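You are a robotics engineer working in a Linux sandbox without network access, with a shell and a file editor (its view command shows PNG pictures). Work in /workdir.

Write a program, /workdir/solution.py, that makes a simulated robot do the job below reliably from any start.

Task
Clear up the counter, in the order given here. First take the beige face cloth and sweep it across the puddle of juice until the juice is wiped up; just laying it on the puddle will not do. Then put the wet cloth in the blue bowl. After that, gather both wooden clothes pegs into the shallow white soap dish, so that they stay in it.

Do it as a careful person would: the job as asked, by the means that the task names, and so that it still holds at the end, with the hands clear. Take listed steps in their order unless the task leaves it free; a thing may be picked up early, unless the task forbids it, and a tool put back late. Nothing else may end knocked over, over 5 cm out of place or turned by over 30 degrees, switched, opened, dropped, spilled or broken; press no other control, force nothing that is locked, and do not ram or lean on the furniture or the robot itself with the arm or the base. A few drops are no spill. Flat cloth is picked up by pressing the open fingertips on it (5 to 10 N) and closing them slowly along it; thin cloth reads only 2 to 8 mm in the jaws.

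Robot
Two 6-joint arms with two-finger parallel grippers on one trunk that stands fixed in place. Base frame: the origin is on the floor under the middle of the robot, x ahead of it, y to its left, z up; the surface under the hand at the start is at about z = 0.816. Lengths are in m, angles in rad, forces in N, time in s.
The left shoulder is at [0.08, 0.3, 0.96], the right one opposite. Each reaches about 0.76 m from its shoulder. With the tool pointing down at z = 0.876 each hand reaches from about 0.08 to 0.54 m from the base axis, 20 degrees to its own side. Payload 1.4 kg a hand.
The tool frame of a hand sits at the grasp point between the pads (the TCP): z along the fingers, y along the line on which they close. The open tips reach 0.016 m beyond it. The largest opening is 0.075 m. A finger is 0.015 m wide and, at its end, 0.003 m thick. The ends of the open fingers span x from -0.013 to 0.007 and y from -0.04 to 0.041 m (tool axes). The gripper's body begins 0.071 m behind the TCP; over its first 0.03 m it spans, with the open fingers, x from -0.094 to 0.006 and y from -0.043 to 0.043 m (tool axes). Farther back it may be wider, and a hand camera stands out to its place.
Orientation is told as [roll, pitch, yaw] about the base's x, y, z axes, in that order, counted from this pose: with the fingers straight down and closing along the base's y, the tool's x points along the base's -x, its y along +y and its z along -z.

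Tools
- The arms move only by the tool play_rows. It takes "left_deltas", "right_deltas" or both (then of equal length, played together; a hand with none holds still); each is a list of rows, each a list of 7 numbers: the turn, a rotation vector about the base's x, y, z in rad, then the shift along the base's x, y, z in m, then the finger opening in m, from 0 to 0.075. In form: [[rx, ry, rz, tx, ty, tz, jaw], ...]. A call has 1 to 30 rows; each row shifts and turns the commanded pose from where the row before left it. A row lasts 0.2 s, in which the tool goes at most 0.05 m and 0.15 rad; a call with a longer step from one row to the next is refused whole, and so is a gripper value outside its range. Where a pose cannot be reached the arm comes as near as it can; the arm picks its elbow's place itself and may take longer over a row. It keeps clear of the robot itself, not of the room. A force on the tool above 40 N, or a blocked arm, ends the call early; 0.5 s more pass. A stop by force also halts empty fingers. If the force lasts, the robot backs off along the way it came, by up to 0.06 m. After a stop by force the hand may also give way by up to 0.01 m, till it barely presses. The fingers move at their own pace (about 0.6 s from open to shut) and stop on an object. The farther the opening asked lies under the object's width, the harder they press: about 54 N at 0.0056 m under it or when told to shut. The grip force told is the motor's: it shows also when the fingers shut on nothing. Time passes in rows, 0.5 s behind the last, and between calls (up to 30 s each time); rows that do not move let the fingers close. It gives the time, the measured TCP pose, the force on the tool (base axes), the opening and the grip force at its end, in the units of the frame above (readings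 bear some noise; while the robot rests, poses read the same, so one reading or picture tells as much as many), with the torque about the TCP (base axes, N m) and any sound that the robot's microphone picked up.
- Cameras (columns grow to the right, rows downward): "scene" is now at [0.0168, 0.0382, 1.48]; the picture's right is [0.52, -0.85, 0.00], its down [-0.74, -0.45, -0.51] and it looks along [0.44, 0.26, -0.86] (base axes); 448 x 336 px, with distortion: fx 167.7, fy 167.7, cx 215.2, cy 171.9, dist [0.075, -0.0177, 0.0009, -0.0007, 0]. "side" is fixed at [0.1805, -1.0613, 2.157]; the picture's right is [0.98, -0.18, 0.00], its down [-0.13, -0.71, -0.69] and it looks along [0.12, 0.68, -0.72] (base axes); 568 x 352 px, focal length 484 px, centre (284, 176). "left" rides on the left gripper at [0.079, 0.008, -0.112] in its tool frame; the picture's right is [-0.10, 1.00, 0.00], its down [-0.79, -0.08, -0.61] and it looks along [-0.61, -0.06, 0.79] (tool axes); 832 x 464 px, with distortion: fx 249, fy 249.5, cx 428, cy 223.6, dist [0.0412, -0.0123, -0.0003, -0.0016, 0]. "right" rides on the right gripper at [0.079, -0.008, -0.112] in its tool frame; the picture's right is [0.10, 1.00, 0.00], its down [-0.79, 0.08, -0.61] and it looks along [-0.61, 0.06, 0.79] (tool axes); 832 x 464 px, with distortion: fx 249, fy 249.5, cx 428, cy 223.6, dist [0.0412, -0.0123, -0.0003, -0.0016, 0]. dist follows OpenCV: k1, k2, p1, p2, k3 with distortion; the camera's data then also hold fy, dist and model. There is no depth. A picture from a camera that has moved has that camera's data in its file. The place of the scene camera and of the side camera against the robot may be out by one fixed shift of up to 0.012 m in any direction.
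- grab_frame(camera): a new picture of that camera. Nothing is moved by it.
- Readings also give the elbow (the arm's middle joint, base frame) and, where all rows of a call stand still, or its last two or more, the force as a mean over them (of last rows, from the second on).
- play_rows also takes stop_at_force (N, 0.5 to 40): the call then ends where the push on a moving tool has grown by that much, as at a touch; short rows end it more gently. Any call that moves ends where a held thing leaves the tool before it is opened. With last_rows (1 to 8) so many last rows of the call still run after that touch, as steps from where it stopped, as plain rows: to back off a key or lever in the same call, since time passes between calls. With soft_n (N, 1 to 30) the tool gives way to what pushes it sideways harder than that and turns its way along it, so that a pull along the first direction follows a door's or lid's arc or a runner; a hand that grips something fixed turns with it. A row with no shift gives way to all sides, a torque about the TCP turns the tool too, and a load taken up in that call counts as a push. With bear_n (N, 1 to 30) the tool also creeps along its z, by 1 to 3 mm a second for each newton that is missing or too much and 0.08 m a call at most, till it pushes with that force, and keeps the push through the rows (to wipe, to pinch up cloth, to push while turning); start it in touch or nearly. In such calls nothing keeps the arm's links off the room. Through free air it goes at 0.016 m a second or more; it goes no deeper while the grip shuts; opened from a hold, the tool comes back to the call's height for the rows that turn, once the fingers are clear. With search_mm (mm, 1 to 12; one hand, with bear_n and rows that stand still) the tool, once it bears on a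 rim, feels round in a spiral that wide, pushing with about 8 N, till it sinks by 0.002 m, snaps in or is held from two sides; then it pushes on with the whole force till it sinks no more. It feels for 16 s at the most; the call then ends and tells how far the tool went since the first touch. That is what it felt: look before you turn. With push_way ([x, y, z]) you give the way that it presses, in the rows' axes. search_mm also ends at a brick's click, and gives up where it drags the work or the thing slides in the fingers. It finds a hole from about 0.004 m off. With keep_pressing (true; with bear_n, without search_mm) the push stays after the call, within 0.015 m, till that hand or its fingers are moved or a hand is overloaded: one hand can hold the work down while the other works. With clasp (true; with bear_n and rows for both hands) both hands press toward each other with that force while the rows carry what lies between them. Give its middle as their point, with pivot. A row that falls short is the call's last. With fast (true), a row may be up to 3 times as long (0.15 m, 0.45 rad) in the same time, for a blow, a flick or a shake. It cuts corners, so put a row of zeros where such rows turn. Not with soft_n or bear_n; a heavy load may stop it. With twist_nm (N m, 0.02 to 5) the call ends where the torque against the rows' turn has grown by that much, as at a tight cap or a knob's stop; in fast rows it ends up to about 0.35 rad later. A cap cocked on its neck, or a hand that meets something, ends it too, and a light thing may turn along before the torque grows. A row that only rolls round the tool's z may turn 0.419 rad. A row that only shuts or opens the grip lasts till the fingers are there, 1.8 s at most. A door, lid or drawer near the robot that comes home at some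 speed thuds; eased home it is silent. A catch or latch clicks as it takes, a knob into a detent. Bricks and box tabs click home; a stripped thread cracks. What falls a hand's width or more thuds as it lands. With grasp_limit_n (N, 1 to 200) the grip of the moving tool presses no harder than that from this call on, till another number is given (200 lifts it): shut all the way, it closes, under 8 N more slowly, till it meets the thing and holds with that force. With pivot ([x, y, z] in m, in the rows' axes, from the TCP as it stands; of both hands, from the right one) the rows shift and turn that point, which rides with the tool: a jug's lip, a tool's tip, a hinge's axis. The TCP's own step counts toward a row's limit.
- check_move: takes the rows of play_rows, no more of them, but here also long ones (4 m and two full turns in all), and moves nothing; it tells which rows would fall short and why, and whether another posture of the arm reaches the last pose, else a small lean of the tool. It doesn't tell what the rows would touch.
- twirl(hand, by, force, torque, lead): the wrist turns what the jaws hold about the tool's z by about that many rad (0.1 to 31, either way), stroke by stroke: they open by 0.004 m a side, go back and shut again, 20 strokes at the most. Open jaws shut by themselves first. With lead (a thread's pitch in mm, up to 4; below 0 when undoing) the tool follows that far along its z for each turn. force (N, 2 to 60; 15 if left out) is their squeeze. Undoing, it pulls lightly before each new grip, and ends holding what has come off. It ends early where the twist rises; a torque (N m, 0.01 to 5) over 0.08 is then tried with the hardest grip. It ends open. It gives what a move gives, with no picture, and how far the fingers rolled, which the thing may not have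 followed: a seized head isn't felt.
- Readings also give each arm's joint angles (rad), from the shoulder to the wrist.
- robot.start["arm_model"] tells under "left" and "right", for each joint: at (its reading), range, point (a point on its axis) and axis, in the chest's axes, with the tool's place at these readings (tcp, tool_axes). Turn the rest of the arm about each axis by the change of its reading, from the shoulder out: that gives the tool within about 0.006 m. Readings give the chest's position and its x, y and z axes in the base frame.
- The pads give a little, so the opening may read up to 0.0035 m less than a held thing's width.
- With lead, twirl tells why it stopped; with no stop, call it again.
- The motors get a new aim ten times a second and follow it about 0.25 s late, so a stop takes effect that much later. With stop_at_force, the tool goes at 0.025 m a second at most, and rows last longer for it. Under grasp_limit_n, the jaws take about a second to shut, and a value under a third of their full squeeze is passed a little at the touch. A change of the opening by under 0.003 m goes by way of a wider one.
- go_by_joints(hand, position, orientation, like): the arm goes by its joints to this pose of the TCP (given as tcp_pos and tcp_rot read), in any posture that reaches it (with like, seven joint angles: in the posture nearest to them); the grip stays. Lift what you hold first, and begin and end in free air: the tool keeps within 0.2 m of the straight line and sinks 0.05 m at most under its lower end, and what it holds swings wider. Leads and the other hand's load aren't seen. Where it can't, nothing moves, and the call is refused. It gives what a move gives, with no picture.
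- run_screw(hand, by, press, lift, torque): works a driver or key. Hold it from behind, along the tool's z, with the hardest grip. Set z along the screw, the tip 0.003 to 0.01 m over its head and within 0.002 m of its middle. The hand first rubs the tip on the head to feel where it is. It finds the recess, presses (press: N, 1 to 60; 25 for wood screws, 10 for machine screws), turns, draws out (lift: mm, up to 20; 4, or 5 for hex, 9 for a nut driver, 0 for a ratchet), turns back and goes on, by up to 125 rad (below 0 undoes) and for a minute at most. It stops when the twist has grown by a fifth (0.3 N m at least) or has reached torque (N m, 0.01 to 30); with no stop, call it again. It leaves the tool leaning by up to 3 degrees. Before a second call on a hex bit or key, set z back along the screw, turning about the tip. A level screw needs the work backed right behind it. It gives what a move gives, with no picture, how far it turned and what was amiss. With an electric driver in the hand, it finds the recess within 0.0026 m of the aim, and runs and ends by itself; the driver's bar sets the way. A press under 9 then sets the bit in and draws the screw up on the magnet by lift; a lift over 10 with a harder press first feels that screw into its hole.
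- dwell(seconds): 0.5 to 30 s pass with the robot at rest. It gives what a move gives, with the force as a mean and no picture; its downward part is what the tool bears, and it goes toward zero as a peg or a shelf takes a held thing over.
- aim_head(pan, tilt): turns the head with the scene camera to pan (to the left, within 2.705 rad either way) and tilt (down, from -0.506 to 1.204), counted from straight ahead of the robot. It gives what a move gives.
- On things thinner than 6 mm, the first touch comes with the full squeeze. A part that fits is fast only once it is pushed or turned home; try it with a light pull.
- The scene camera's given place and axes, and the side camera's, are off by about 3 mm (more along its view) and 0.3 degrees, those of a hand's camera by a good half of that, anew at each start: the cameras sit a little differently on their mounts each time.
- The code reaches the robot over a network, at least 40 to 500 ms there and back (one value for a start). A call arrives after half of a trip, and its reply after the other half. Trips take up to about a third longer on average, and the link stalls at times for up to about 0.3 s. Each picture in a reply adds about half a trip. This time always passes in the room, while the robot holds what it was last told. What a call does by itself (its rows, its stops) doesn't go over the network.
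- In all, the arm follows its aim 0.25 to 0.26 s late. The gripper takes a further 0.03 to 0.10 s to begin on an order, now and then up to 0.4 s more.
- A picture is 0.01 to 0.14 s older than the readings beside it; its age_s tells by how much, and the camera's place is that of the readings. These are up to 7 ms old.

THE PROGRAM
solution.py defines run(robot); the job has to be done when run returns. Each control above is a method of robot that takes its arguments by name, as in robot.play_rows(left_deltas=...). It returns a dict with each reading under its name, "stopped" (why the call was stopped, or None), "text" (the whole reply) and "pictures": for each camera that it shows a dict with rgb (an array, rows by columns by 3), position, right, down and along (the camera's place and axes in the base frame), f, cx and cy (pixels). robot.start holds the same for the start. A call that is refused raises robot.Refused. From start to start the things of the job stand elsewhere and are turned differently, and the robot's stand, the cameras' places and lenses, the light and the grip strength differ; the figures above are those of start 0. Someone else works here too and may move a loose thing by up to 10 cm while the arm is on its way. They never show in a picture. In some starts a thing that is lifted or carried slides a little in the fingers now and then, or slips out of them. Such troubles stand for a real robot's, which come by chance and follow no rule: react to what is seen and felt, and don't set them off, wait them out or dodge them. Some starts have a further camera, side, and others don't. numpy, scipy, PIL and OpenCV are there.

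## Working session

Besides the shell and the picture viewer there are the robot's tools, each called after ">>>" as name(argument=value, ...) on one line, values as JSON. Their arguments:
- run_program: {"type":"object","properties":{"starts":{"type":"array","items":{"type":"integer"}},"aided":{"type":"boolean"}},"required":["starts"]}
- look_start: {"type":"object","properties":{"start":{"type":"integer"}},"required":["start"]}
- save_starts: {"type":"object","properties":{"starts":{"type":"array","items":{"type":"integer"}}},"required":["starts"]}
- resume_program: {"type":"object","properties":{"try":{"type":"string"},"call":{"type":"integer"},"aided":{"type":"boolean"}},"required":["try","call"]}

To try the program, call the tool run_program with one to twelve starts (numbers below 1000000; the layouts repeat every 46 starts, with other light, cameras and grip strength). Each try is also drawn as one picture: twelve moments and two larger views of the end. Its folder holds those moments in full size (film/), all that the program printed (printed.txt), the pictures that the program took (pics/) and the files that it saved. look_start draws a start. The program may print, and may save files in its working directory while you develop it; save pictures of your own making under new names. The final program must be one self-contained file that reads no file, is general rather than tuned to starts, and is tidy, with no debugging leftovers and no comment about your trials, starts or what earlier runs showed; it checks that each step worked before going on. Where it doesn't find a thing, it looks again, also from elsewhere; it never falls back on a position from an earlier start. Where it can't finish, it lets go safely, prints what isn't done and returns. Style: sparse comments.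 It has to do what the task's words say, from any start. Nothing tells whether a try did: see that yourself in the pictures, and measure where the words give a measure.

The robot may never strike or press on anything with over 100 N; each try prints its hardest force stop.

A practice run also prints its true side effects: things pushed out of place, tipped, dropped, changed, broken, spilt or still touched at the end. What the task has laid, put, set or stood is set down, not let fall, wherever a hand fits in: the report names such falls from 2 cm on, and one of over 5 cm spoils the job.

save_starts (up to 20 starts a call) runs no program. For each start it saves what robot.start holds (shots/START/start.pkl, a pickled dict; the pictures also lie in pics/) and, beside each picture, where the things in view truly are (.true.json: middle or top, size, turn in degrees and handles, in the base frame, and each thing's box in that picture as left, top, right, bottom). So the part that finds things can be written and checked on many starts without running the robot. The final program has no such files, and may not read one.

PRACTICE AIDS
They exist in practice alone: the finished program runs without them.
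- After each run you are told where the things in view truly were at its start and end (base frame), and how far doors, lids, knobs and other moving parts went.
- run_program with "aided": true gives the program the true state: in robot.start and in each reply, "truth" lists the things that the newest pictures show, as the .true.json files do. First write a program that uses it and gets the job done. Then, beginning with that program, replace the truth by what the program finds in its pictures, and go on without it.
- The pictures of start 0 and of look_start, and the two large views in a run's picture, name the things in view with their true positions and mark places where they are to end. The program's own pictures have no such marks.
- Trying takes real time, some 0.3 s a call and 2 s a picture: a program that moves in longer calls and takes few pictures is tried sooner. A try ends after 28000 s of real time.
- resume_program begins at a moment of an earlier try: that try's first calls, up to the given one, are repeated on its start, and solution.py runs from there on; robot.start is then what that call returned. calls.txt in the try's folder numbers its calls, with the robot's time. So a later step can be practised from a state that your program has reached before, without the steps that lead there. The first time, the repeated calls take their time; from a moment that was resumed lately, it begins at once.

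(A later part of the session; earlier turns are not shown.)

View /workdir/dev/a.png

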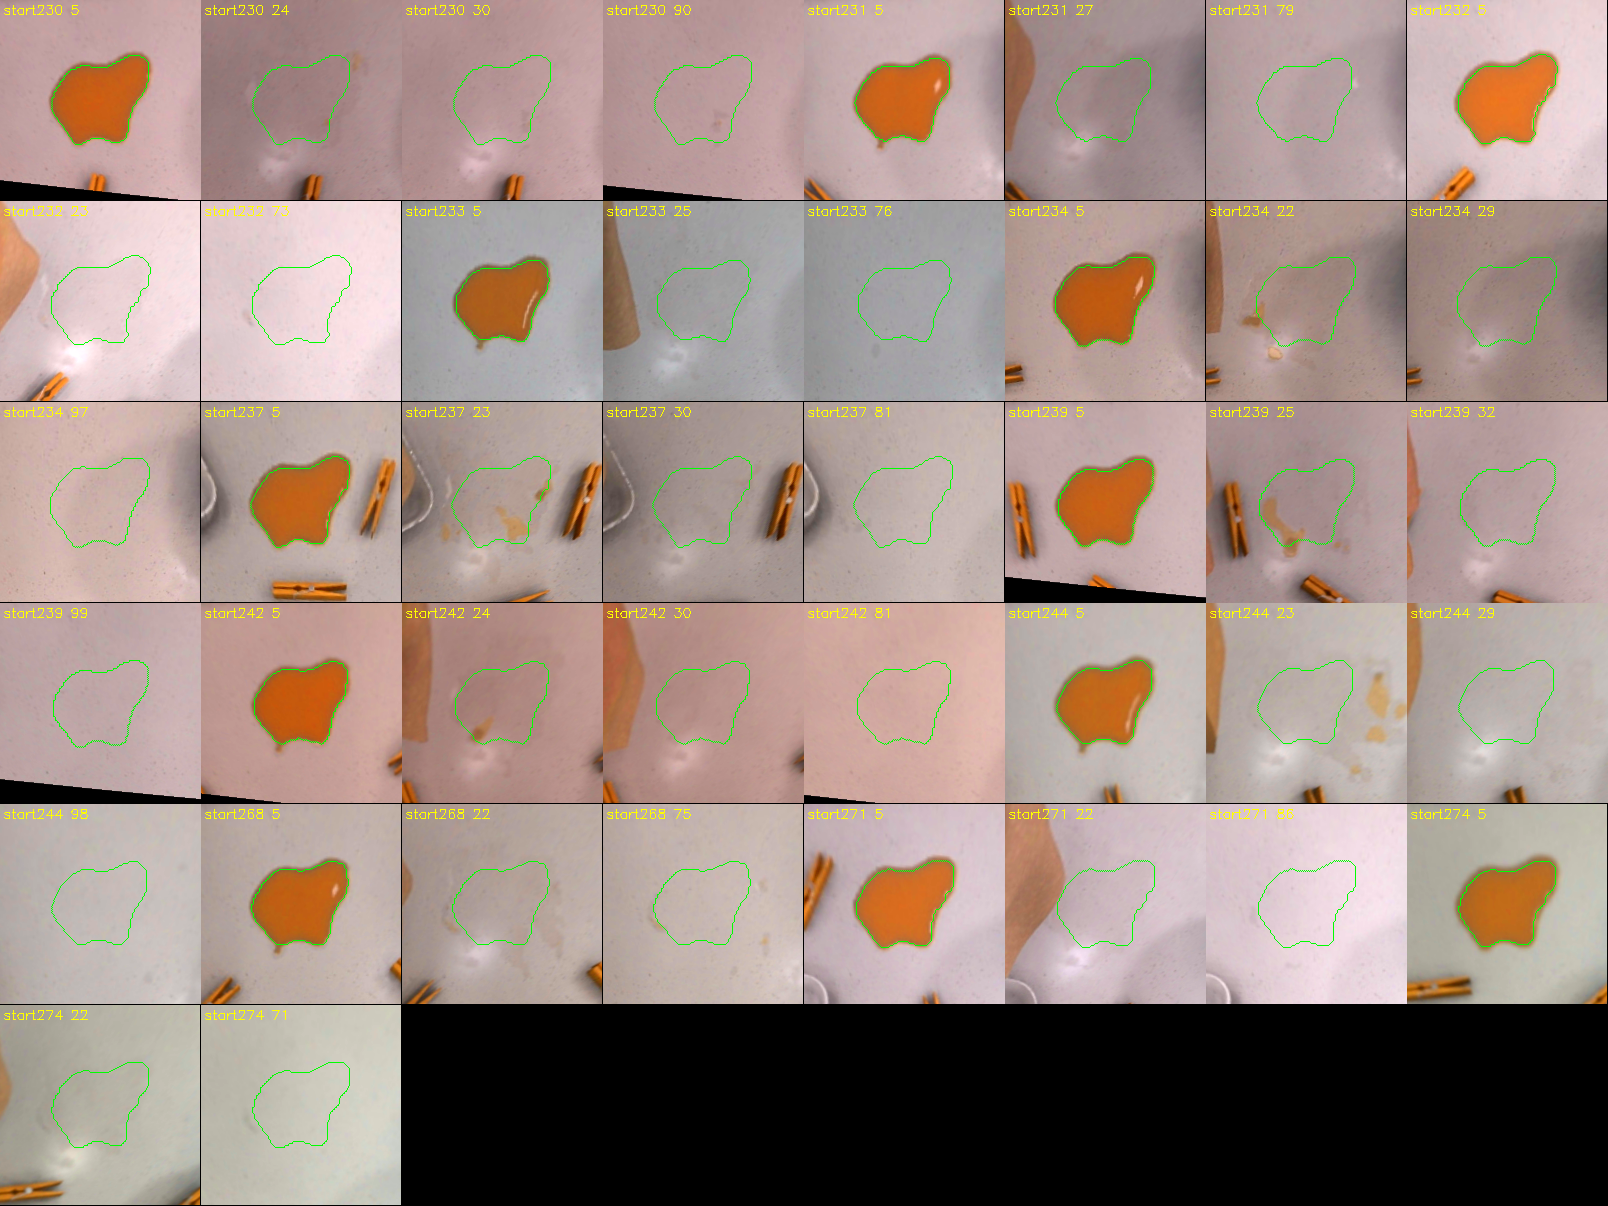

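```bash
cd /workdir && cat mk.sh && wc -l src/*.py && cat src/a_base.py
```

```text
cd /workdir
cat src/a_base.py src/b_find.py src/c_plan.py src/d_job.py > solution.py
[ "$1" = final ] || cat dev/wrap.py >> solution.py
python3 -m py_compile solution.py && wc -l solution.py
  400 src/a_base.py
  224 src/b_find.py
  225 src/c_plan.py
  327 src/d_job.py
 1176 total
"""Wipe up the juice with the face cloth, put the cloth in the bowl, then the pegs in the soap dish.

The left arm does the work and its camera does the measuring. The wrist's angle error is
read off the room's straight edges, and things are found in plan views of the counter.
"""
from collections import namedtuple
from contextlib import suppress
from itertools import product

import cv2
import numpy as np
from scipy.spatial import cKDTree
from scipy.spatial.transform import Rotation

COUNTER = 0.816
TIP = 0.017
PEG_LENGTH, PEG_WIDTH, PEG_HEIGHT = 0.072, 0.012, 0.010
DISH_HALF, DISH_CORNER, DISH_HEIGHT = np.array([0.0625, 0.045]), 0.026, 0.024
IN_DISH, ON_RIM = 0.009, 0.022
BOWL_RADIUS, BOWL_HEIGHT = 0.084, 0.071
WORK_AREA = (0.28, 0.98, -0.32, 0.68)
PEG_AREA = (0.26, 0.76, -0.32, 0.68)
DOWN = np.diag([-1.0, 1.0, -1.0])
UP = np.array([0.0, 0.0, 1.0])
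deg = np.radians
norm = np.linalg.norm


class Setback(Exception):
    pass


def turn(vector):
    return cv2.Rodrigues(np.array(vector, float))[0]


def turn_between(start, end):
    return Rotation.from_matrix(end @ start.T).as_rotvec()


def heading(angle):
    return np.array([np.cos(angle), np.sin(angle)])


def at(xy, height):
    return np.array([xy[0], xy[1], COUNTER + height])


def attitude(yaw, lean=0.0, bank=0.0):
    """Tool rotation: the camera faces along yaw, lean swings the fingers that way, bank to the left."""
    return turn([0, 0, yaw]) @ turn([bank, 0, 0]) @ turn([0, -lean, 0]) @ DOWN


def hand_parts(opening):
    """Corner points of the two fingers and of the palm, in the tool frame."""
    half = opening / 2
    sections = [(0.016, -0.013, 0.003), (-0.035, -0.036, 0.016), (-0.071, -0.094, 0.023)]
    finger = np.array([(x, half + y, z) for z, back, thick in sections
                       for x in (back, 0.007) for y in (0, thick)])
    palm = np.array(list(product((-0.094, 0.006), (-0.044, 0.044), (-0.071, -0.101))))
    return finger, finger * [1, -1, 1], palm


class Arm:
    """Kinematics with narrowed joint ranges: a nearly straight elbow makes the readings unreliable."""

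    def __init__(self, model, chest):
        limits = np.array(model["range"])
        self.joints = np.flatnonzero(limits[:, 1] > limits[:, 0])
        self.rest = np.array(model["at"])[self.joints]
        self.points = np.array(model["point"])[self.joints] + chest
        axes = np.array(model["axis"])[self.joints]
        self.axes = axes / norm(axes, axis=1)[:, None]
        self.tcp = np.array(model["tcp"]) + chest
        self.rot = Rotation.from_matrix(np.array(model["tool_axes"]).T).as_matrix()
        self.low = limits[self.joints, 0] + [0.1, 0.1, 0.65, 0.1, 0.1, 0.1]
        self.high = limits[self.joints, 1] - 0.1

    def forward(self, q):
        rot, shift, points, axes = np.eye(3), np.zeros(3), [], []
        for point, axis, angle in zip(self.points, self.axes, q - self.rest):
            points.append(rot @ point + shift)
            axes.append(rot @ axis)
            rot = rot @ turn(axis * angle)
            shift = points[-1] - rot @ point
        return rot @ self.tcp + shift, rot @ self.rot, np.array(points), np.array(axes)

    def solve(self, pos, rot, guess=None):
        q, last = self.rest if guess is None else guess, np.inf
        for count in range(25):
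            now, now_rot, points, axes = self.forward(q)
            error = np.r_[pos - now, 0.3 * turn_between(now_rot, rot)]
            if norm(error) < 3e-4:
                return q
            if count > 5 and norm(error) > 0.95 * last:
                break
            last = norm(error)
            jacobian = np.c_[np.cross(axes, now - points), 0.3 * axes].T
            step = np.linalg.solve(jacobian.T @ jacobian + 2e-5 * np.eye(6), jacobian.T @ error)
            q = np.clip(q + step / max(1.0, np.abs(step).max() / 0.5), self.low, self.high)
        return None

    def bearing(self, pos):
        return np.arctan2(pos[1] - self.points[0, 1], pos[0] - self.points[0, 0])


class Camera:
    def __init__(self, picture):
        self.rgb = np.ascontiguousarray(picture["rgb"], np.uint8)
        self.position = np.array(picture["position"], float)
        self.axes = np.array([picture[key] for key in ("right", "down", "along")], float)
        self.focal = np.array([picture["f"], picture.get("fy", picture["f"])])
        self.centre = np.array([picture["cx"], picture["cy"]])
        self.dist = np.array(picture.get("dist", np.zeros(5)), float)

    def project(self, points):
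        local = (np.asarray(points) - self.position) @ self.axes.T
        flat = local[..., :2] / np.maximum(local[..., 2:], 1e-3)
        x, y = flat[..., 0], flat[..., 1]
        k1, k2, p1, p2, k3 = self.dist
        r2 = np.minimum(x * x + y * y, 4.0)
        radial = 1 + r2 * (k1 + r2 * (k2 + r2 * k3))
        bent = np.stack([x * radial + 2 * p1 * x * y + p2 * (r2 + 2 * x * x),
                         y * radial + p1 * (r2 + 2 * y * y) + 2 * p2 * x * y], -1)
        return np.clip(bent * self.focal + self.centre, -5000, 5000)

    def rays(self, pixels):
        matrix = np.diag([*self.focal, 1.0])
        matrix[:2, 2] = self.centre
        flat = cv2.undistortPoints(np.array(pixels, float).reshape(-1, 1, 2), matrix, self.dist)
        return np.c_[flat.reshape(-1, 2), np.ones(len(flat))] @ self.axes

    def outline(self, points):
        mask = np.zeros(self.rgb.shape[:2], np.uint8)
        cv2.fillConvexPoly(mask, cv2.convexHull(self.project(points).round().astype(np.int32)), 1)
        return mask > 0

    def edge_planes(self, hidden):
        """Normals of the planes through the camera and each straight edge, and the edges' lengths."""
        grey = cv2.cvtColor(self.rgb, cv2.COLOR_RGB2GRAY)
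        grey = np.clip(grey * (192 / max(np.median(grey), 40)) - 50, 0, 255).astype(np.uint8)
        lines = cv2.createLineSegmentDetector(cv2.LSD_REFINE_STD, 0.8, 0.6, 1.0).detect(grey)[0]
        if lines is None:
            return np.zeros((0, 3)), np.zeros(0)
        lines = lines.reshape(-1, 2, 2)
        length = norm(lines[:, 0] - lines[:, 1], axis=1)
        column, row = np.clip(lines.mean(1), 0, np.array(grey.shape[::-1]) - 1).astype(int).T
        keep = (length > 18) & ~hidden[row, column]
        normals = np.cross(self.rays(lines[:, 0]), self.rays(lines[:, 1]))[keep]
        return normals / norm(normals, axis=1)[:, None], np.minimum(length[keep], 150)


class WristError:
    """Offsets of the three wrist joints that make the room's edges run along the base axes."""

    def __init__(self):
        self.offsets = np.zeros(3)
        self.samples = []

    def add(self, normals, weights, wrist_axes):
        self.samples = self.samples[:3] + self.samples[3:][-8:] + [(normals, weights, wrist_axes)]
        if len(self.samples) <= 3:
            grid = np.array(list(product(deg(np.arange(-9.0, 9.1)), repeat=3)))
            score = np.zeros(len(grid))
            for normals, weights, axes in self.samples:
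                turns = Rotation.from_rotvec(grid @ axes).as_matrix().astype(np.float32)
                miss = np.abs(turns @ normals.T.astype(np.float32)).min(1)
                score += np.exp(-0.5 * (miss / 0.012) ** 2) @ weights
            self.offsets = grid[np.argmax(score * np.exp(-0.5 * (norm(grid, axis=1) / 0.25) ** 2))]
        for spread in (0.012, 0.009, 0.007, 0.007):
            matrix, gradient = np.eye(3), np.zeros(3)
            for normals, weights, axes in self.samples:
                turned = normals @ turn(self.offsets @ axes).T
                nearest = np.eye(3)[np.abs(turned).argmin(1)]
                miss = (turned * nearest).sum(1)
                jacobian = np.cross(turned, nearest) @ axes.T
                weighted = jacobian.T * weights * np.exp(-0.5 * (miss / spread) ** 2)
                matrix += weighted @ jacobian
                gradient += weighted @ miss
            self.offsets = self.offsets - np.linalg.solve(matrix, gradient)

    def rotation(self, wrist_axes):
        return turn(self.offsets @ wrist_axes)


def disc(size):
    size = int(size) | 1
    return cv2.getStructuringElement(cv2.MORPH_ELLIPSE, (size, size))


def morph(mask, operation, size):
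    return cv2.morphologyEx(mask.astype(np.uint8), operation, disc(size)) > 0


def grow(mask, size):
    return morph(mask, cv2.MORPH_DILATE, size)


def blobs(mask, least):
    count, labels, stats, _ = cv2.connectedComponentsWithStats(mask.astype(np.uint8))
    order = sorted(range(1, count), key=lambda label: -stats[label, cv2.CC_STAT_AREA])
    return [labels == label for label in order if stats[label, cv2.CC_STAT_AREA] >= least]


def depth_inside(mask):
    return cv2.distanceTransform(np.pad(mask, 1).astype(np.uint8), cv2.DIST_L2, 5)[1:-1, 1:-1]


class View:
    """A picture as log brightness, warmth (red over blue) and yellowness, with the hand masked out."""

    def __init__(self, camera, hidden, cast=None):
        self.camera, self.hidden = camera, hidden
        red, green, blue = np.log(cv2.GaussianBlur(camera.rgb.astype(np.float32), (0, 0), 0.6) + 8).transpose(2, 0, 1)
        self.layers = np.dstack([(red + green + blue) / 3, red - blue, green - (red + blue) / 2, ~hidden])
        if cast is None:
            plan = self.plan(0, cell=0.004)
            bright = plan.seen & (plan.light >= np.median(plan.light[plan.seen]))
            cast = np.median(plan.warm[bright]), np.median(plan.yellow[bright])
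        self.cast = cast
        self.layers[..., 1:3] -= cast

    def plan(self, height, area=WORK_AREA, cell=0.002):
        return Plan(self, height, area, cell)

    def raised(self, xy, height):
        """Where the line of sight to a point of the counter passes that height."""
        eye = self.camera.position
        return xy + (eye[:2] - xy) * height / (eye[2] - COUNTER)


class Plan:
    """A view resampled on a level plane: rows run along x, columns along y."""

    def __init__(self, view, height, area, cell):
        self.cell = cell
        self.xs, self.ys = np.arange(area[0], area[1], cell), np.arange(area[2], area[3], cell)
        self.xy = np.dstack(np.meshgrid(self.xs, self.ys, indexing="ij"))
        points = np.dstack([self.xy, np.full(self.xy.shape[:2], COUNTER + height)])
        self.pixels = view.camera.project(points).astype(np.float32)
        self.light, self.warm, self.yellow, seen = self.sample(view.layers).transpose(2, 0, 1).copy()
        self.seen = seen > 0.99

    def sample(self, image):
        return cv2.remap(image.astype(np.float32), self.pixels, None, cv2.INTER_LINEAR)

    def cells(self, length):
        return max(1, round(length / self.cell))

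    def blobs(self, mask, area):
        return blobs(mask, area / self.cell ** 2)


def around(xy, reach):
    return xy[0] - reach, xy[0] + reach, xy[1] - reach, xy[1] + reach


class Hand:
    """Moves the left hand in true poses and takes its pictures."""

    def __init__(self, robot):
        self.robot, self.reading = robot, robot.start
        self.arm = Arm(robot.start["arm_model"]["left"], np.array(robot.start["chest position"]))
        self.error = WristError()
        self.jaw = float(np.clip(self.opening, 0, 0.075))
        self.cast = None
        self.take_pose()

    def take_pose(self):
        self.target, self.target_rot = self.pos, self.read_rot

    @property
    def pos(self):
        return np.array(self.reading["left_tcp_pos"], float)

    @property
    def read_rot(self):
        return Rotation.from_euler("xyz", self.reading["left_tcp_rot"]).as_matrix() @ DOWN

    @property
    def fix(self):
        return self.error.rotation(self.wrist_axes)

    @property
    def wrist_axes(self):
        return self.arm.forward(np.array(self.reading["left_joint angles"])[self.arm.joints])[3][3:]

    @property
    def goal(self):
        return self.target, self.fix @ self.target_rot

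    @property
    def opening(self):
        return self.reading["left_opening"]

    def aim(self, pos, rot):
        """The rotation to ask for so that the tool truly has rot, or None where it is out of reach."""
        asked = self.fix.T @ rot
        q = self.arm.solve(pos, asked)
        if q is not None:
            asked = self.error.rotation(self.arm.forward(q)[3][3:]).T @ rot
            q = self.arm.solve(pos, asked, q)
        return None if q is None else asked

    def reaches(self, pos, rot):
        return self.aim(pos, rot) is not None

    def leaned(self, pos, rot):
        """Rot, leaned away from the shoulder as little as it takes to reach pos."""
        side = np.r_[heading(self.arm.bearing(pos) - np.pi / 2), 0]
        for coarse in range(0, 97, 8):
            if self.reaches(pos, turn(side * deg(coarse)) @ rot):
                options = (turn(side * deg(fine)) @ rot for fine in range(max(coarse - 6, 0), coarse + 1, 2))
                return next(option for option in options if self.reaches(pos, option))
        raise Setback("a place is out of reach")

    def posture(self, pos, rot):
        """The tool's tilt and yaw against the line from the shoulder, which blend within the wrist's range."""
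        local = turn(-self.arm.bearing(pos) * UP) @ rot @ DOWN
        axis = np.cross(UP, local[:, 2])
        tilt = axis / max(norm(axis), 1e-9) * np.arctan2(norm(axis), local[2, 2])
        spin = turn(-tilt) @ local
        return tilt + np.arctan2(spin[1, 0], spin[0, 0]) * UP

    def rotation(self, pos, posture):
        return turn(self.arm.bearing(pos) * UP) @ turn(posture * (1 - UP)) @ turn(posture * UP) @ DOWN

    def course(self, poses, step):
        """Close-set poses on straight lines through the given ones, leaned wherever the reach calls for it."""
        course, (start, start_rot) = [], self.goal
        for end, end_rot in poses:
            first, last = self.posture(start, start_rot), self.posture(end, end_rot)
            count = int(max(norm(end - start) / step, norm(last - first) / 0.11) + 0.999)
            for part in np.linspace(0, 1, count + 1)[1:]:
                pos = start + part * (end - start)
                course.append((pos, self.leaned(pos, self.rotation(pos, first + part * (last - first)))))
            start, start_rot = end, end_rot
        return course

    def play(self, rows):
        for first in range(0, len(rows), 30):
            part = [[float(value) for value in row] for row in rows[first:first + 30]]
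            self.reading = self.robot.play_rows(left_deltas=part)
            self.jaw = part[-1][6]
            for row in part:
                self.target, self.target_rot = self.target + row[3:6], turn(row[:3]) @ self.target_rot
            short = "out of reach" in self.reading["text"] or norm(self.target - self.pos) > 0.06
            if self.reading["stopped"] or short:
                self.take_pose()
                raise Setback(f"a move was cut short ({self.reading['stopped'] or 'the arm fell behind'})")

    def follow(self, course, jaw=None):
        pos, asked, rows = self.target, self.target_rot, []
        for point, rot in course:
            wanted = self.aim(point, rot)
            delta = np.r_[turn_between(asked, wanted), point - pos]
            pieces = int(norm(delta[:3]) / 0.14) + 1
            rows += [[*delta / pieces, self.jaw if jaw is None else jaw]] * pieces
            pos, asked = point, wanted
        self.play(rows)

    def move(self, *poses, step=0.015):
        self.follow(self.course(poses, step))

    def shift(self, offset, step=0.01):
        count = int(norm(offset) / step) + 1
        self.play([[0, 0, 0, *np.array(offset) / count, self.jaw]] * count)

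    def approach(self, pos, rot, tolerance=0.003):
        """Go to a nearby pose and take up what the soft joints leave between the tool and pos."""
        self.move((pos + np.clip(self.target - self.pos, -0.025, 0.025), rot), step=0.012)
        for _ in range(3):
            if norm(pos - self.pos) > tolerance:
                self.shift(np.clip(pos - self.pos, -0.012, 0.012))

    def press(self, depth, give):
        """Go down by depth, and on until the tips bear: the force shows it, or the soft arm trails by give."""
        self.shift(-depth * UP, 0.006)
        for _ in range(3):
            if self.pos[2] - self.target[2] < give and self.reading["left_wrist_force"][2] < 4.5:
                self.shift(-0.006 * UP)

    def set_jaw(self, *openings):
        self.play([[0] * 6 + [opening] for opening in openings])

    def view(self, picture):
        camera = Camera(picture)
        hidden = np.zeros(camera.rgb.shape[:2], bool)
        barrel = np.array(list(product((-0.075, -0.013), (-0.031, 0.031), (-0.09, -0.16))))
        for part in (*hand_parts(self.opening), barrel):
            hidden |= camera.outline(self.pos + part @ self.read_rot.T)
        hidden = grow(hidden, 13)
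        self.error.add(*camera.edge_planes(hidden), self.wrist_axes)
        fix = self.fix
        camera.position = self.pos + fix @ (camera.position - self.pos)
        camera.axes = camera.axes @ fix.T
        return View(camera, hidden, self.cast)

    def look(self):
        return self.view(self.robot.grab_frame(camera="left")["pictures"]["left"])
```

```bash
cd /workdir && cat src/b_find.py
```

```text
Peg = namedtuple("Peg", "xy angle lift", defaults=[0])
Dish = namedtuple("Dish", "xy angle score")
Bowl = namedtuple("Bowl", "xy rim score")
Cloth = namedtuple("Cloth", "plan mask")


def dish_distance(points, angle, middle=0):
    """Signed distance from the dish's rim, negative inside."""
    offset = points - middle
    local = np.stack([offset @ heading(angle), offset @ heading(angle + np.pi / 2)], -1)
    excess = np.abs(local) - DISH_HALF + DISH_CORNER
    return norm(np.maximum(excess, 0), axis=-1) + np.minimum(excess.max(-1), 0) - DISH_CORNER


def kernel_grid(reach, cell):
    steps = np.arange(-round(reach / cell), round(reach / cell) + 1) * cell
    return np.dstack(np.meshgrid(steps, steps, indexing="ij"))


def match(image, kernel):
    return cv2.filter2D(image.astype(np.float32), -1, kernel.astype(np.float32), borderType=cv2.BORDER_CONSTANT)


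def peak(plan, score):
    index = np.unravel_index(np.argmax(score), score.shape)
    return plan.xy[index], float(score[index])


def tinted(plan, least):
    """Where the plan is brown or orange, as cloth, juice and wood are."""
    return plan.seen & (plan.warm > least) & (plan.yellow < 0.06 + 0.1 * plan.warm)


def find_dish(view, area=WORK_AREA, least=0.6):
    plan = view.plan(DISH_HEIGHT, area)
    smooth = cv2.GaussianBlur(plan.light, (0, 0), 0.7)
    slope = np.gradient(smooth, axis=0) + 1j * np.gradient(smooth, axis=1)
    usable = ~grow(~plan.seen | (plan.warm > 0.12) | (plan.warm < -0.12), 5)
    edges = usable * slope ** 2 / (np.abs(slope) ** 2 + 0.02 ** 2)
    offsets, best = kernel_grid(0.08, plan.cell), Dish(None, 0, 0)
    for angle in deg(np.arange(0, 180, 4)):
        distance = dish_distance(offsets, angle)
        normal = np.gradient(distance, axis=0) + 1j * np.gradient(distance, axis=1)
        band = np.exp(-0.5 * ((distance + 0.002) / 0.002) ** 2)
        band /= band.sum()
        kernel = band * np.exp(2j * np.angle(normal))
        fit = match(edges.real, kernel.real) + match(edges.imag, kernel.imag)
        xy, score = peak(plan, fit / (0.4 + 0.6 * match(usable, band)))
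        best = max(best, Dish(xy, angle, score), key=lambda dish: dish.score)
    return best if best.score > least else None


def find_bowl(view):
    """The rim's height is fitted too, as the camera's own height is uncertain."""
    best = Bowl(None, 0, 0)
    for error in (0, -0.007, 0.007, 0.014):
        plan = view.plan(BOWL_HEIGHT + error)
        blue = morph(plan.seen & (plan.warm < -0.11) & (plan.yellow < 0.12), cv2.MORPH_OPEN, 3)
        other = plan.seen & ~blue & (plan.warm < 0.1)
        beyond = norm(kernel_grid(BOWL_RADIUS + 0.01, plan.cell), axis=2) - BOWL_RADIUS
        inner, outer = (ring / ring.sum() for ring in (np.abs(beyond + 0.004) <= 0.004, np.abs(beyond - 0.004) < 0.004))
        fit = match(blue * 1.0 - other, inner) - match(blue, outer)
        xy, score = peak(plan, fit / (0.5 + 0.5 * match(blue | other, inner)))
        best = max(best, Bowl(xy, BOWL_HEIGHT + error, score - 1.5 * abs(error)), key=lambda bowl: bowl.score)
    return best if best.score > 0.33 else None


def peg_distance(points, peg):
    offset = points - peg.xy
    along = np.clip(offset @ heading(peg.angle), -PEG_LENGTH / 2, PEG_LENGTH / 2)
    return norm(offset - along[..., None] * heading(peg.angle), axis=-1) - PEG_WIDTH / 2


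def spine(peg):
    return peg.xy + np.outer(np.linspace(-0.5, 0.5, 7), PEG_LENGTH * heading(peg.angle))


def alike(first, second):
    return norm(first.xy - second.xy) < 0.012 and abs(np.sin(first.angle - second.angle)) < 0.18


def apart(peg, others):
    return all(peg_distance(peg.xy, other) > 0.006 or norm(peg.xy - other.xy) > 0.025 for other in others)


def fit_pegs(points):
    """The one or two pegs that cover the points, if any do."""
    pegs = [Peg(xy, angle) for xy in points[::len(points) // 110] for angle in deg(np.arange(0, 180, 6))]
    gaps = np.array([peg_distance(points[::4], peg) for peg in pegs])
    cover = np.clip(0.75 - gaps / 0.012, 0, 1).astype(np.float32)
    single = cover.sum(1)
    union = single[:, None] + single - cover @ cover.T
    for chosen in ([single.argmax()], list(np.unravel_index(union.argmax(), union.shape))):
        if np.mean(gaps[chosen].min(0) < 0.006) > 0.88:
            return [pegs[index] for index in chosen]
    return []


def lift_of(view, dish, points):
    """How high over the counter the wood at these points lies: on it, in the dish or leaning on the rim."""
    if not dish:
        return 0
    gaps = dish_distance(view.raised(points, DISH_HEIGHT - PEG_HEIGHT / 2), dish.angle, dish.xy)
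    inmost, outmost = np.percentile(gaps, [2, 98])
    return 0 if inmost > -0.008 else IN_DISH if outmost < 0.004 else ON_RIM


def find_pegs(view, dish, area=PEG_AREA):
    """Slim patches of wood colour, and broader ones that are finely streaked as two pegs together are."""
    plan = view.plan(PEG_HEIGHT / 2, area, 0.001)
    wood = tinted(plan, 0.24)
    broad = grow(morph(morph(wood, cv2.MORPH_CLOSE, 3), cv2.MORPH_OPEN, 35), 5)
    if dish:
        broad &= dish_distance(plan.xy, dish.angle, dish.xy) > 0.01
    streaks = plan.light - cv2.GaussianBlur(plan.light, (0, 0), 2.5)
    pegs = []
    for blob in plan.blobs(morph(wood & ~broad, cv2.MORPH_CLOSE, 9), 4e-4):
        if np.std(plan.light[blob]) < 0.11 or np.median(plan.warm[blob]) < 0.31 or not plan.seen[grow(blob, 5)].all():
            continue
        lift = lift_of(view, dish, plan.xy[blob])
        points = view.raised(plan.xy[blob], lift)
        across, along = np.linalg.eigh(np.cov(points.T))[1].T
        low, high = np.percentile(points @ np.c_[along, across], [0.5, 99.5], axis=0)
        length, width = high - low
        size = len(points) * (plan.cell * np.std(points[:, 0]) / np.std(plan.xy[blob][:, 0])) ** 2
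        if abs(length - PEG_LENGTH) < 0.014 and width < 0.027 and size < 0.0016:
            middle = along * (low[0] + high[0]) / 2 + across * (points @ across).mean()
            pegs.append(Peg(middle, np.arctan2(along[1], along[0]), lift))
        elif 0.001 < size < 0.0045 and length > PEG_LENGTH - 0.014:
            if lift or np.std(streaks[depth_inside(blob) > 3]) > 0.08:
                for peg in fit_pegs(points):
                    own = lift_of(view, dish, plan.xy[blob][peg_distance(points, peg) < 0.003])
                    pegs.append(Peg(view.raised(peg.xy, own - lift), peg.angle, own))
    return pegs


def find_puddle(view):
    """Points that cover the roundest patch of juice colour."""
    plan = view.plan(0)
    juice = morph(tinted(plan, 0.33), cv2.MORPH_CLOSE, 5)
    for blob in plan.blobs(morph(juice, cv2.MORPH_OPEN, plan.cells(0.024)), 0.002):
        narrow, wide = np.sqrt(np.linalg.eigvalsh(np.cov(plan.xy[blob].T)))
        if 0.013 < narrow and wide < 2 * narrow and np.std(plan.light[blob]) < 0.16 and plan.seen[grow(blob, 5)].all():
            return plan.xy[juice & grow(blob, 7)]
    return None


def find_wall(view):
    """The y of the shaded line where the counter meets the wall on the left."""
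    plan = view.plan(0, (0.4, 0.65, 0.3, 0.75))
    dip = cv2.GaussianBlur(plan.light, (0, 0), 8) - cv2.GaussianBlur(plan.light, (0, 0), 1.5)
    profile = np.median(np.where(grow(~plan.seen, 21), 0, dip), axis=0)
    return plan.ys[np.argmax(profile)] if profile.max() > 0.07 else None


def find_cloth(view, height=0.003, area=WORK_AREA):
    """The plan and, in it, the largest broad patch of beige."""
    plan = view.plan(height, area)
    beige = tinted(plan, 0.12) & (plan.light < np.percentile(plan.light[plan.seen], 80) - 0.12)
    for blob in plan.blobs(morph(morph(beige, cv2.MORPH_CLOSE, 3), cv2.MORPH_OPEN, plan.cells(0.03)), 0.003):
        if np.percentile(plan.warm[blob], 40) < 0.42:
            return Cloth(plan, blob)
    return None


def still_lies(before, now, spot):
    """Whether a second sight of the cloth has its outline around the spot where the first had it."""
    both = (norm(now.plan.xy - spot, axis=2) < 0.09) & before.plan.seen & now.plan.seen
    return (before.mask & now.mask & both).sum() > 0.7 * ((before.mask | now.mask) & both).sum()


def find_juice(view, puddle, held=None):
    """Points near the puddle's place that still show juice, and the share of that place in sight."""
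    plan = view.plan(0, around(puddle.mean(0), 0.2))
    gap = cKDTree(puddle).query(plan.xy)[0]
    clear = plan.seen if held is None else plan.seen & ~grow(plan.sample(held) > 0, 5)
    juice, nearby = np.zeros_like(clear), clear & (gap < 0.1)
    if nearby.any():
        light, warm = np.median(plan.light[nearby]), np.percentile(plan.warm[nearby], 40)
        stains = [morph(clear & tinted(plan, warm + least), cv2.MORPH_OPEN, 3) for least in (0.06, 0.12)]
        for blob in blobs(stains[0], 1) + blobs(stains[1], 1):
            solid = np.percentile(plan.light[blob], 10) < light - 0.57 and np.std(plan.light[blob]) > 0.14
            if not solid and gap[blob].min() < 0.04:
                juice |= blob & (gap < 0.06)
    return plan.xy[juice], clear[gap < 0.025].mean()


def find_held(view, pos):
    """The pixels of what hangs from the fingertips."""
    beige = morph((view.layers[..., 1] > 0.08) & ~view.hidden, cv2.MORPH_OPEN, 5)
    column = view.camera.outline(pos + list(product((-0.025, 0.025), (-0.025, 0.025), (0, -0.1))))
    return np.any([blob for blob in blobs(beige, 200) if blob[column].any()] + [np.zeros_like(column)], axis=0)


def sideways_hang(view, pos, yaw):
    """How far to one side of the fingers the middle of the cloth hangs."""
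    plan, side = view.plan(pos[2] - COUNTER - 0.12, around(pos, 0.15)), heading(yaw + np.pi / 2)
    across = (plan.xy[plan.sample(find_held(view, pos)) > 0.5] - pos[:2]) @ side
    return side * np.clip(np.percentile(across, [2, 98]).mean() if len(across) else 0, -0.02, 0.02)


def find_stowed(view, bowl):
    """Points of the cloth in or over the bowl, at the height of its rim."""
    plan = view.plan(bowl.rim, around(bowl.xy, 0.2))
    inner = norm(plan.xy - bowl.xy, axis=2) < BOWL_RADIUS - 0.015
    beige = morph(tinted(plan, 0.08), cv2.MORPH_OPEN, 5)
    return plan.xy[np.any([blob for blob in plan.blobs(beige, 3e-4) if blob[inner].any()] + [inner & False], axis=0)]


def find_overhang(view, bowl):
    """The direction in which cloth hangs over the half of the rim that faces the camera, if any does."""
    offsets = find_stowed(view, bowl) - bowl.xy
    facing = offsets @ (view.camera.position[:2] - bowl.xy) > 0
    outside = offsets[facing & (norm(offsets, axis=1) > BOWL_RADIUS + 0.003)]
    return outside.mean(0) / norm(outside.mean(0)) if len(outside) > 60 else None


def find_clutter(view):
    """Points of the counter that coloured or dark things cover."""
    plan = view.plan(0, cell=0.005)
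    odd = (np.abs(plan.warm) > 0.3) | (np.abs(plan.yellow) > 0.12)
    return plan.xy[morph(odd & plan.seen, cv2.MORPH_OPEN, plan.cells(0.025))]
```

```bash
cd /workdir && cat src/c_plan.py
```

```text
def lattice(*spans):
    return np.array(list(product(*(np.linspace(low, high, int((high - low) / 0.016) + 2) for low, high in spans))))


BODY = np.r_[lattice((-0.094, 0.006), (-0.044, 0.044), (-0.101, -0.071)),
             lattice((0.06, 0.097), (-0.012, 0.028), (-0.135, -0.097)),
             lattice((-0.085, 0.0), (-0.045, 0.045), (-0.2, -0.17))]
PAD = np.array([-0.003, 0.0, 0.012])
WRIST_SWING = deg(106)
LOAD = PAD + lattice((-0.04, 0.04), (0, 0), (0, 0))

# hold is the tool's rotation at no yaw, slide the pads' distance from the peg's middle
Grip = namedtuple("Grip", "yaw hold slide opening")


def finger_points(opening):
    corners = np.stack(hand_parts(opening)[:2]).reshape(2, 3, 4, 3)
    steps = np.linspace(0, 1, 5)[:, None, None, None, None]
    return (corners[:, :-1] * (1 - steps) + corners[:, 1:] * steps).reshape(-1, 3)


def tips_at(xy, height, rot, opening=0.0):
    """Where the TCP is when the pads are over xy and the lowest fingertip is at that height."""
    return at(xy - (rot @ PAD)[:2], height - (finger_points(opening) @ rot[2]).min())


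class Room:
    """What is known of the counter: pegs are the loose ones, laid those in the dish, front the nearest x in use."""

    def __init__(self):
        self.front = np.inf
        self.wall = self.dish = self.bowl = self.cloth = self.puddle = None
        self.pegs, self.laid, self.juice, self.clutter = [], [], [], np.zeros((0, 2))

    def shift_dish(self, dish):
        swing = (dish.angle - self.dish.angle + np.pi / 2) % np.pi - np.pi / 2
        self.laid = [Peg(dish.xy + turn(swing * UP)[:2, :2] @ (peg.xy - self.dish.xy), peg.angle + swing, IN_DISH)
                     for peg in self.laid]
        self.dish = dish

    def sort_pegs(self, view, dish):
        """The pegs that the view shows loose, and those that it shows within the dish's rim."""
        pegs = [peg for peg in find_pegs(view, dish)
                if not self.bowl or norm(view.raised(peg.xy, BOWL_HEIGHT) - self.bowl.xy) > BOWL_RADIUS or peg.lift]
        return [peg for peg in pegs if peg.lift != IN_DISH], [peg for peg in pegs if peg.lift == IN_DISH]

    def clearance(self, pos, rot, opening, dish=True, pegs=()):
        body = pos + BODY @ rot.T
        tips = finger_points(opening) if opening else np.r_[finger_points(0), LOAD]
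        points = np.r_[body, pos + tips @ rot.T]
        flat, height = points[:, :2], points[:, 2] - COUNTER
        gaps = [(self.wall or np.inf) - flat[:, 1], body[:, 2] - COUNTER]
        gaps += [np.maximum(peg_distance(flat, peg) + 0.004, height - PEG_HEIGHT - peg.lift) for peg in pegs]
        if self.bowl:
            gaps.append(np.maximum(norm(flat - self.bowl.xy, axis=1) - BOWL_RADIUS, height - BOWL_HEIGHT - 0.01))
        if self.dish and dish:
            gaps.append(np.maximum(dish_distance(flat, self.dish.angle, self.dish.xy), height - DISH_HEIGHT))
        return min(gap.min() for gap in gaps)


def plan_route(hand, room, pos, rot, height, step):
    """Up, across and down, by the lowest and straightest way that keeps clear of the wall and the bowl."""
    here, here_rot = hand.goal
    first, last = hand.posture(here, here_rot), hand.posture(pos, rot)
    best = (-np.inf, None)
    for lift, inset in product((0, 0.04, 0.08), (0, 0.16)):
        start, end = (np.r_[point[:2], max(point[2], COUNTER + height + lift)] for point in (here, pos))
        limit = [np.inf, (room.wall or np.inf) - inset, np.inf]
        way = [(start, first), (np.minimum(start, limit), first), (np.minimum(end, limit), last), (end, last), (pos, last)]
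        try:
            course = hand.course([(point, hand.rotation(point, posture)) for point, posture in way], step)
        except Setback:
            continue
        gaps = np.array([room.clearance(*pose, hand.jaw, dish=False) for pose in [hand.goal, *course]])
        ends = np.array([min(norm(point[:2] - here[:2]), norm(point[:2] - pos[:2])) for point, _ in [hand.goal, *course]])
        spare = (gaps - np.minimum(min(gaps[0], gaps[-1], 0.012) - 0.002 + 0.4 * ends, 0.035)).min()
        if spare > best[0]:
            best = spare, course
        if spare >= 0:
            break
    if best[0] < -0.025:
        raise Setback("there is no clear way for the hand")
    return best[1]


def plan_pinch(hand, room, cloth):
    """A place for the fingertips a little inside the middle of the cloth's near edge, and the tool's rotation."""
    plan, mask = cloth
    points = plan.xy[mask]
    flat = len(points) * plan.cell ** 2 > 0.028
    wish = (points.min(0) + points.max(0)) / 2 - [0.085 * flat, 0]
    depth = depth_inside(mask | ~plan.seen & grow(mask, plan.cells(0.06)))[::4, ::4] * plan.cell
    usable = mask[::4, ::4] & (depth > 0.012)
    spots = plan.xy[::4, ::4][usable]
    costs = norm(spots - wish, axis=1) + 3 * np.maximum(0.03 - depth[usable], 0)
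    leans = (30, 34, 38, 42, 46, 20, 10) if flat else (10, 20, 30, 38, 44)
    for spot in spots[np.argsort(costs)][:150]:
        for twist, lean in product((0, -20, 20), leans):
            rot = attitude(hand.arm.bearing(spot) + deg(twist), deg(lean))
            pos = tips_at(spot, 0.003, rot)
            if room.clearance(pos, rot, 0.06) > 0.008 and hand.reaches(pos + 0.015 * UP, rot):
                return spot, rot
    raise Setback("the cloth is out of reach")


def nudge(peg, end, yaw):
    """How far a stroke that ends there would push the peg toward the counter's front edge."""
    offsets = spine(peg) - end
    ahead, beside = offsets @ heading(yaw), np.abs(offsets @ heading(yaw + np.pi / 2))
    return np.cos(yaw) * np.max(np.clip(ahead + 0.025, 0, 0.05) * np.clip(2 - beside / 0.03, 0, 1))


def plan_stroke(hand, room, juice):
    """Start, end and tool rotation of a stroke over the juice that keeps the trailing cloth off other things."""
    trail = lattice((0, 1), (-0.065, 0.065))[::3]
    clutter = cKDTree(np.r_[room.clutter, [[9, 9]]])
    options = []
    for yaw, slant in product(deg(np.arange(-90, 91, 10)), (0, -0.012, 0.012)):
        back, side = heading(yaw), heading(yaw + np.pi / 2)
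        line = side * (np.mean(np.percentile(juice @ side, [3, 97])) + slant)
        start = line + back * ((juice @ back).max() + 0.02)
        end = line + back * ((juice @ back).min() - 0.03)
        front = end - 0.025 * back
        swept = front + trail[:, :1] * (start + 0.12 * back - front) + trail[:, 1:] * side
        cost = 4 * np.mean(dish_distance(swept, room.dish.angle, room.dish.xy) < 0)
        cost += 4 * np.mean(norm(swept - room.bowl.xy, axis=1) < BOWL_RADIUS)
        cost += 4 * np.mean(swept[:, 1] > room.wall) + 2 * np.mean(clutter.query(swept)[0] < 0.008)
        for peg in room.pegs:
            cost += 3 * np.mean(peg_distance(swept, peg) < 0.006) + 10 * nudge(peg, end, yaw)
            cost += 6 * max(0, 0.015 - peg_distance(np.linspace(start, end, 20), peg).min())
        options.append((cost + 0.08 * abs(yaw) + 3 * abs(slant), yaw, start, end))
    for _, yaw, start, end in sorted(options, key=lambda option: option[0]):
        for lean, bank in product((28, 36, 18), (0, -12, 12)):
            rot = attitude(yaw, deg(lean), deg(bank))
            places = [tips_at(xy, 0.004, rot) for xy in np.linspace(start, end, 5)]
            if all(room.clearance(pos, rot, 0.005) > 0.008 and hand.reaches(pos, rot) for pos in places):
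                return start, end, rot
    raise Setback("no stroke over the juice is in reach")


def plan_drop(hand, room, hold, slide):
    """Cost, place of the pads and tool rotation for laying a held peg in the dish."""
    dish, lying = room.dish, [peg for peg in room.laid + room.pegs if peg.lift]
    offsets = kernel_grid(0.024, 0.004).reshape(-1, 2)
    outline = np.r_[BODY, finger_points(0.024)] - PAD
    options = []
    bearing = hand.arm.bearing(dish.xy)
    for yaw in bearing + deg(np.arange(-102, 103, 6)):
        spines = spine(Peg(dish.xy + offsets[:, None], yaw))
        spots = dish.xy + offsets + slide * heading(yaw)
        inset = -dish_distance(spines, dish.angle, dish.xy).max(1)
        if lying:
            gap = np.min([peg_distance(spines, peg).min(1) for peg in lying], axis=0) - PEG_WIDTH / 2
        else:
            gap = np.abs(offsets @ heading(yaw + np.pi / 2)) + 0.004
        cost = 3000 * np.maximum(0.022 - inset, 0) + 2500 * np.maximum(0.016 - gap, 0) + 200 * norm(offsets, axis=1)
        for lean, bank in product((0, -7, 7, 14), (0, -8, 8, -16, 16, -24, 24)):
            rot = turn(yaw * UP) @ turn([deg(bank), 0, 0]) @ turn([0, -deg(lean), 0]) @ hold
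            free = (spots[:, 1] + (outline @ rot[1]).max() < room.wall - 0.012) & (inset > 0.005)
            if free.any():
                best = np.argmin(np.where(free, cost, np.inf))
                effort = 1.5 * abs(lean) + 0.6 * abs(bank) + 2 * abs(yaw - bearing)
                options.append((cost[best] + effort, spots[best], rot))
    for cost, spot, rot in sorted(options, key=lambda option: option[0]):
        pos = tips_at(spot, 0.01, rot)
        if room.clearance(pos, rot, 0.024, dish=False) > 0.008 and hand.reaches(pos + 0.03 * UP, rot):
            return cost, spot, rot
    return None


def swing_of(hand, xy, yaw):
    return (yaw - hand.arm.bearing(xy) + np.pi) % (2 * np.pi) - np.pi


def plan_grip(hand, room, peg, others):
    """A grip on the peg with which it can then be laid in the dish, or None."""
    stances = [(twist, 0) for twist in (0, -12, 12, -24, 24)] + [(0, slide) for slide in (-0.012, 0.012, -0.024, 0.024)]
    options = []
    for flip, (twist, slide), lean, bank, opening in product((0, 180), stances, (0, 10, 20, 30, -10),
                                                             (0, -8, 8, -16, 16, -24, 24), (0.04, 0.026)):
        yaw = peg.angle + deg(flip + twist)
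        swing = abs(swing_of(hand, peg.xy, yaw))
        cost = 1.2 * (abs(twist) + abs(bank)) + 0.3 * abs(lean) + 3 * swing + 1500 * abs(slide) + 1000 * (0.04 - opening)
        if swing < WRIST_SWING:
            options.append((cost, yaw, lean, bank, slide, opening))
    drops, best = {}, (np.inf, None)
    for cost, yaw, lean, bank, slide, opening in sorted(options):
        if cost >= best[0]:
            break
        hold, key = attitude(0, deg(lean), deg(bank)), (lean, bank, slide)
        rot, xy = turn(yaw * UP) @ hold, peg.xy + slide * heading(yaw)
        gaps = (room.clearance(tips_at(xy, peg.lift, rot, width), rot, width, not peg.lift, others + room.laid)
                for width in (opening, 0.02))
        if all(gap > 0.006 for gap in gaps) and hand.reaches(tips_at(xy, 0.03, rot), rot):
            if key not in drops:
                drops[key] = plan_drop(hand, room, hold, slide)
            if drops[key] and cost + drops[key][0] < best[0]:
                best = cost + drops[key][0], Grip(yaw, hold, slide, opening)
    return best[1]


def plan_shove(hand, room, peg, others):
    """Fingertip path and tool rotation for shoving a peg along its length to where it can be gripped."""
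    yaws = [yaw for yaw in peg.angle + deg([-90, 90]) if abs(swing_of(hand, peg.xy, yaw)) < WRIST_SWING]
    for length, way in product((0.03, 0.05, 0.07, 0.09), (0, np.pi)):
        along, options = heading(peg.angle + way), []
        goal = Peg(peg.xy + length * along, peg.angle)
        too_near = goal.xy[0] < min(room.front + 0.015, peg.xy[0] - 0.01)
        blocked = dish_distance(spine(goal), room.dish.angle, room.dish.xy).min() < -0.014
        if too_near or blocked or not plan_grip(hand, room, goal, others):
            continue
        for yaw, lean, bank, offset, detour in product(yaws, (0, 15, 30, -10), (0, -15, 15),
                                                       (0, -0.005, 0.005, -0.01, 0.01), (0, 0.015)):
            rot, side = attitude(yaw, deg(lean), deg(bank)), heading(yaw)
            start, end = peg.xy - 0.045 * along + offset * side, goal.xy - 0.02 * along + offset * side
            entry = start - 0.012 * along + np.sign(offset) * detour * side
            places = [tips_at(xy, 0, rot) for xy in (entry, *np.linspace(start, end, 4))]
            gaps = [room.clearance(pos, rot, 0.001, pegs=others) for pos in places]
            if gaps[0] > 0.008 and min(gaps) > -0.005 and hand.reaches(places[-1] + 0.03 * UP, rot):
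                options.append((0.3 * abs(offset) + 0.1 * detour - min(*gaps, 0.003), (entry, start, end), rot))
        if options:
            return min(options, key=lambda option: option[0])[1:]
    raise Setback("a peg can't be got at where it lies")
```

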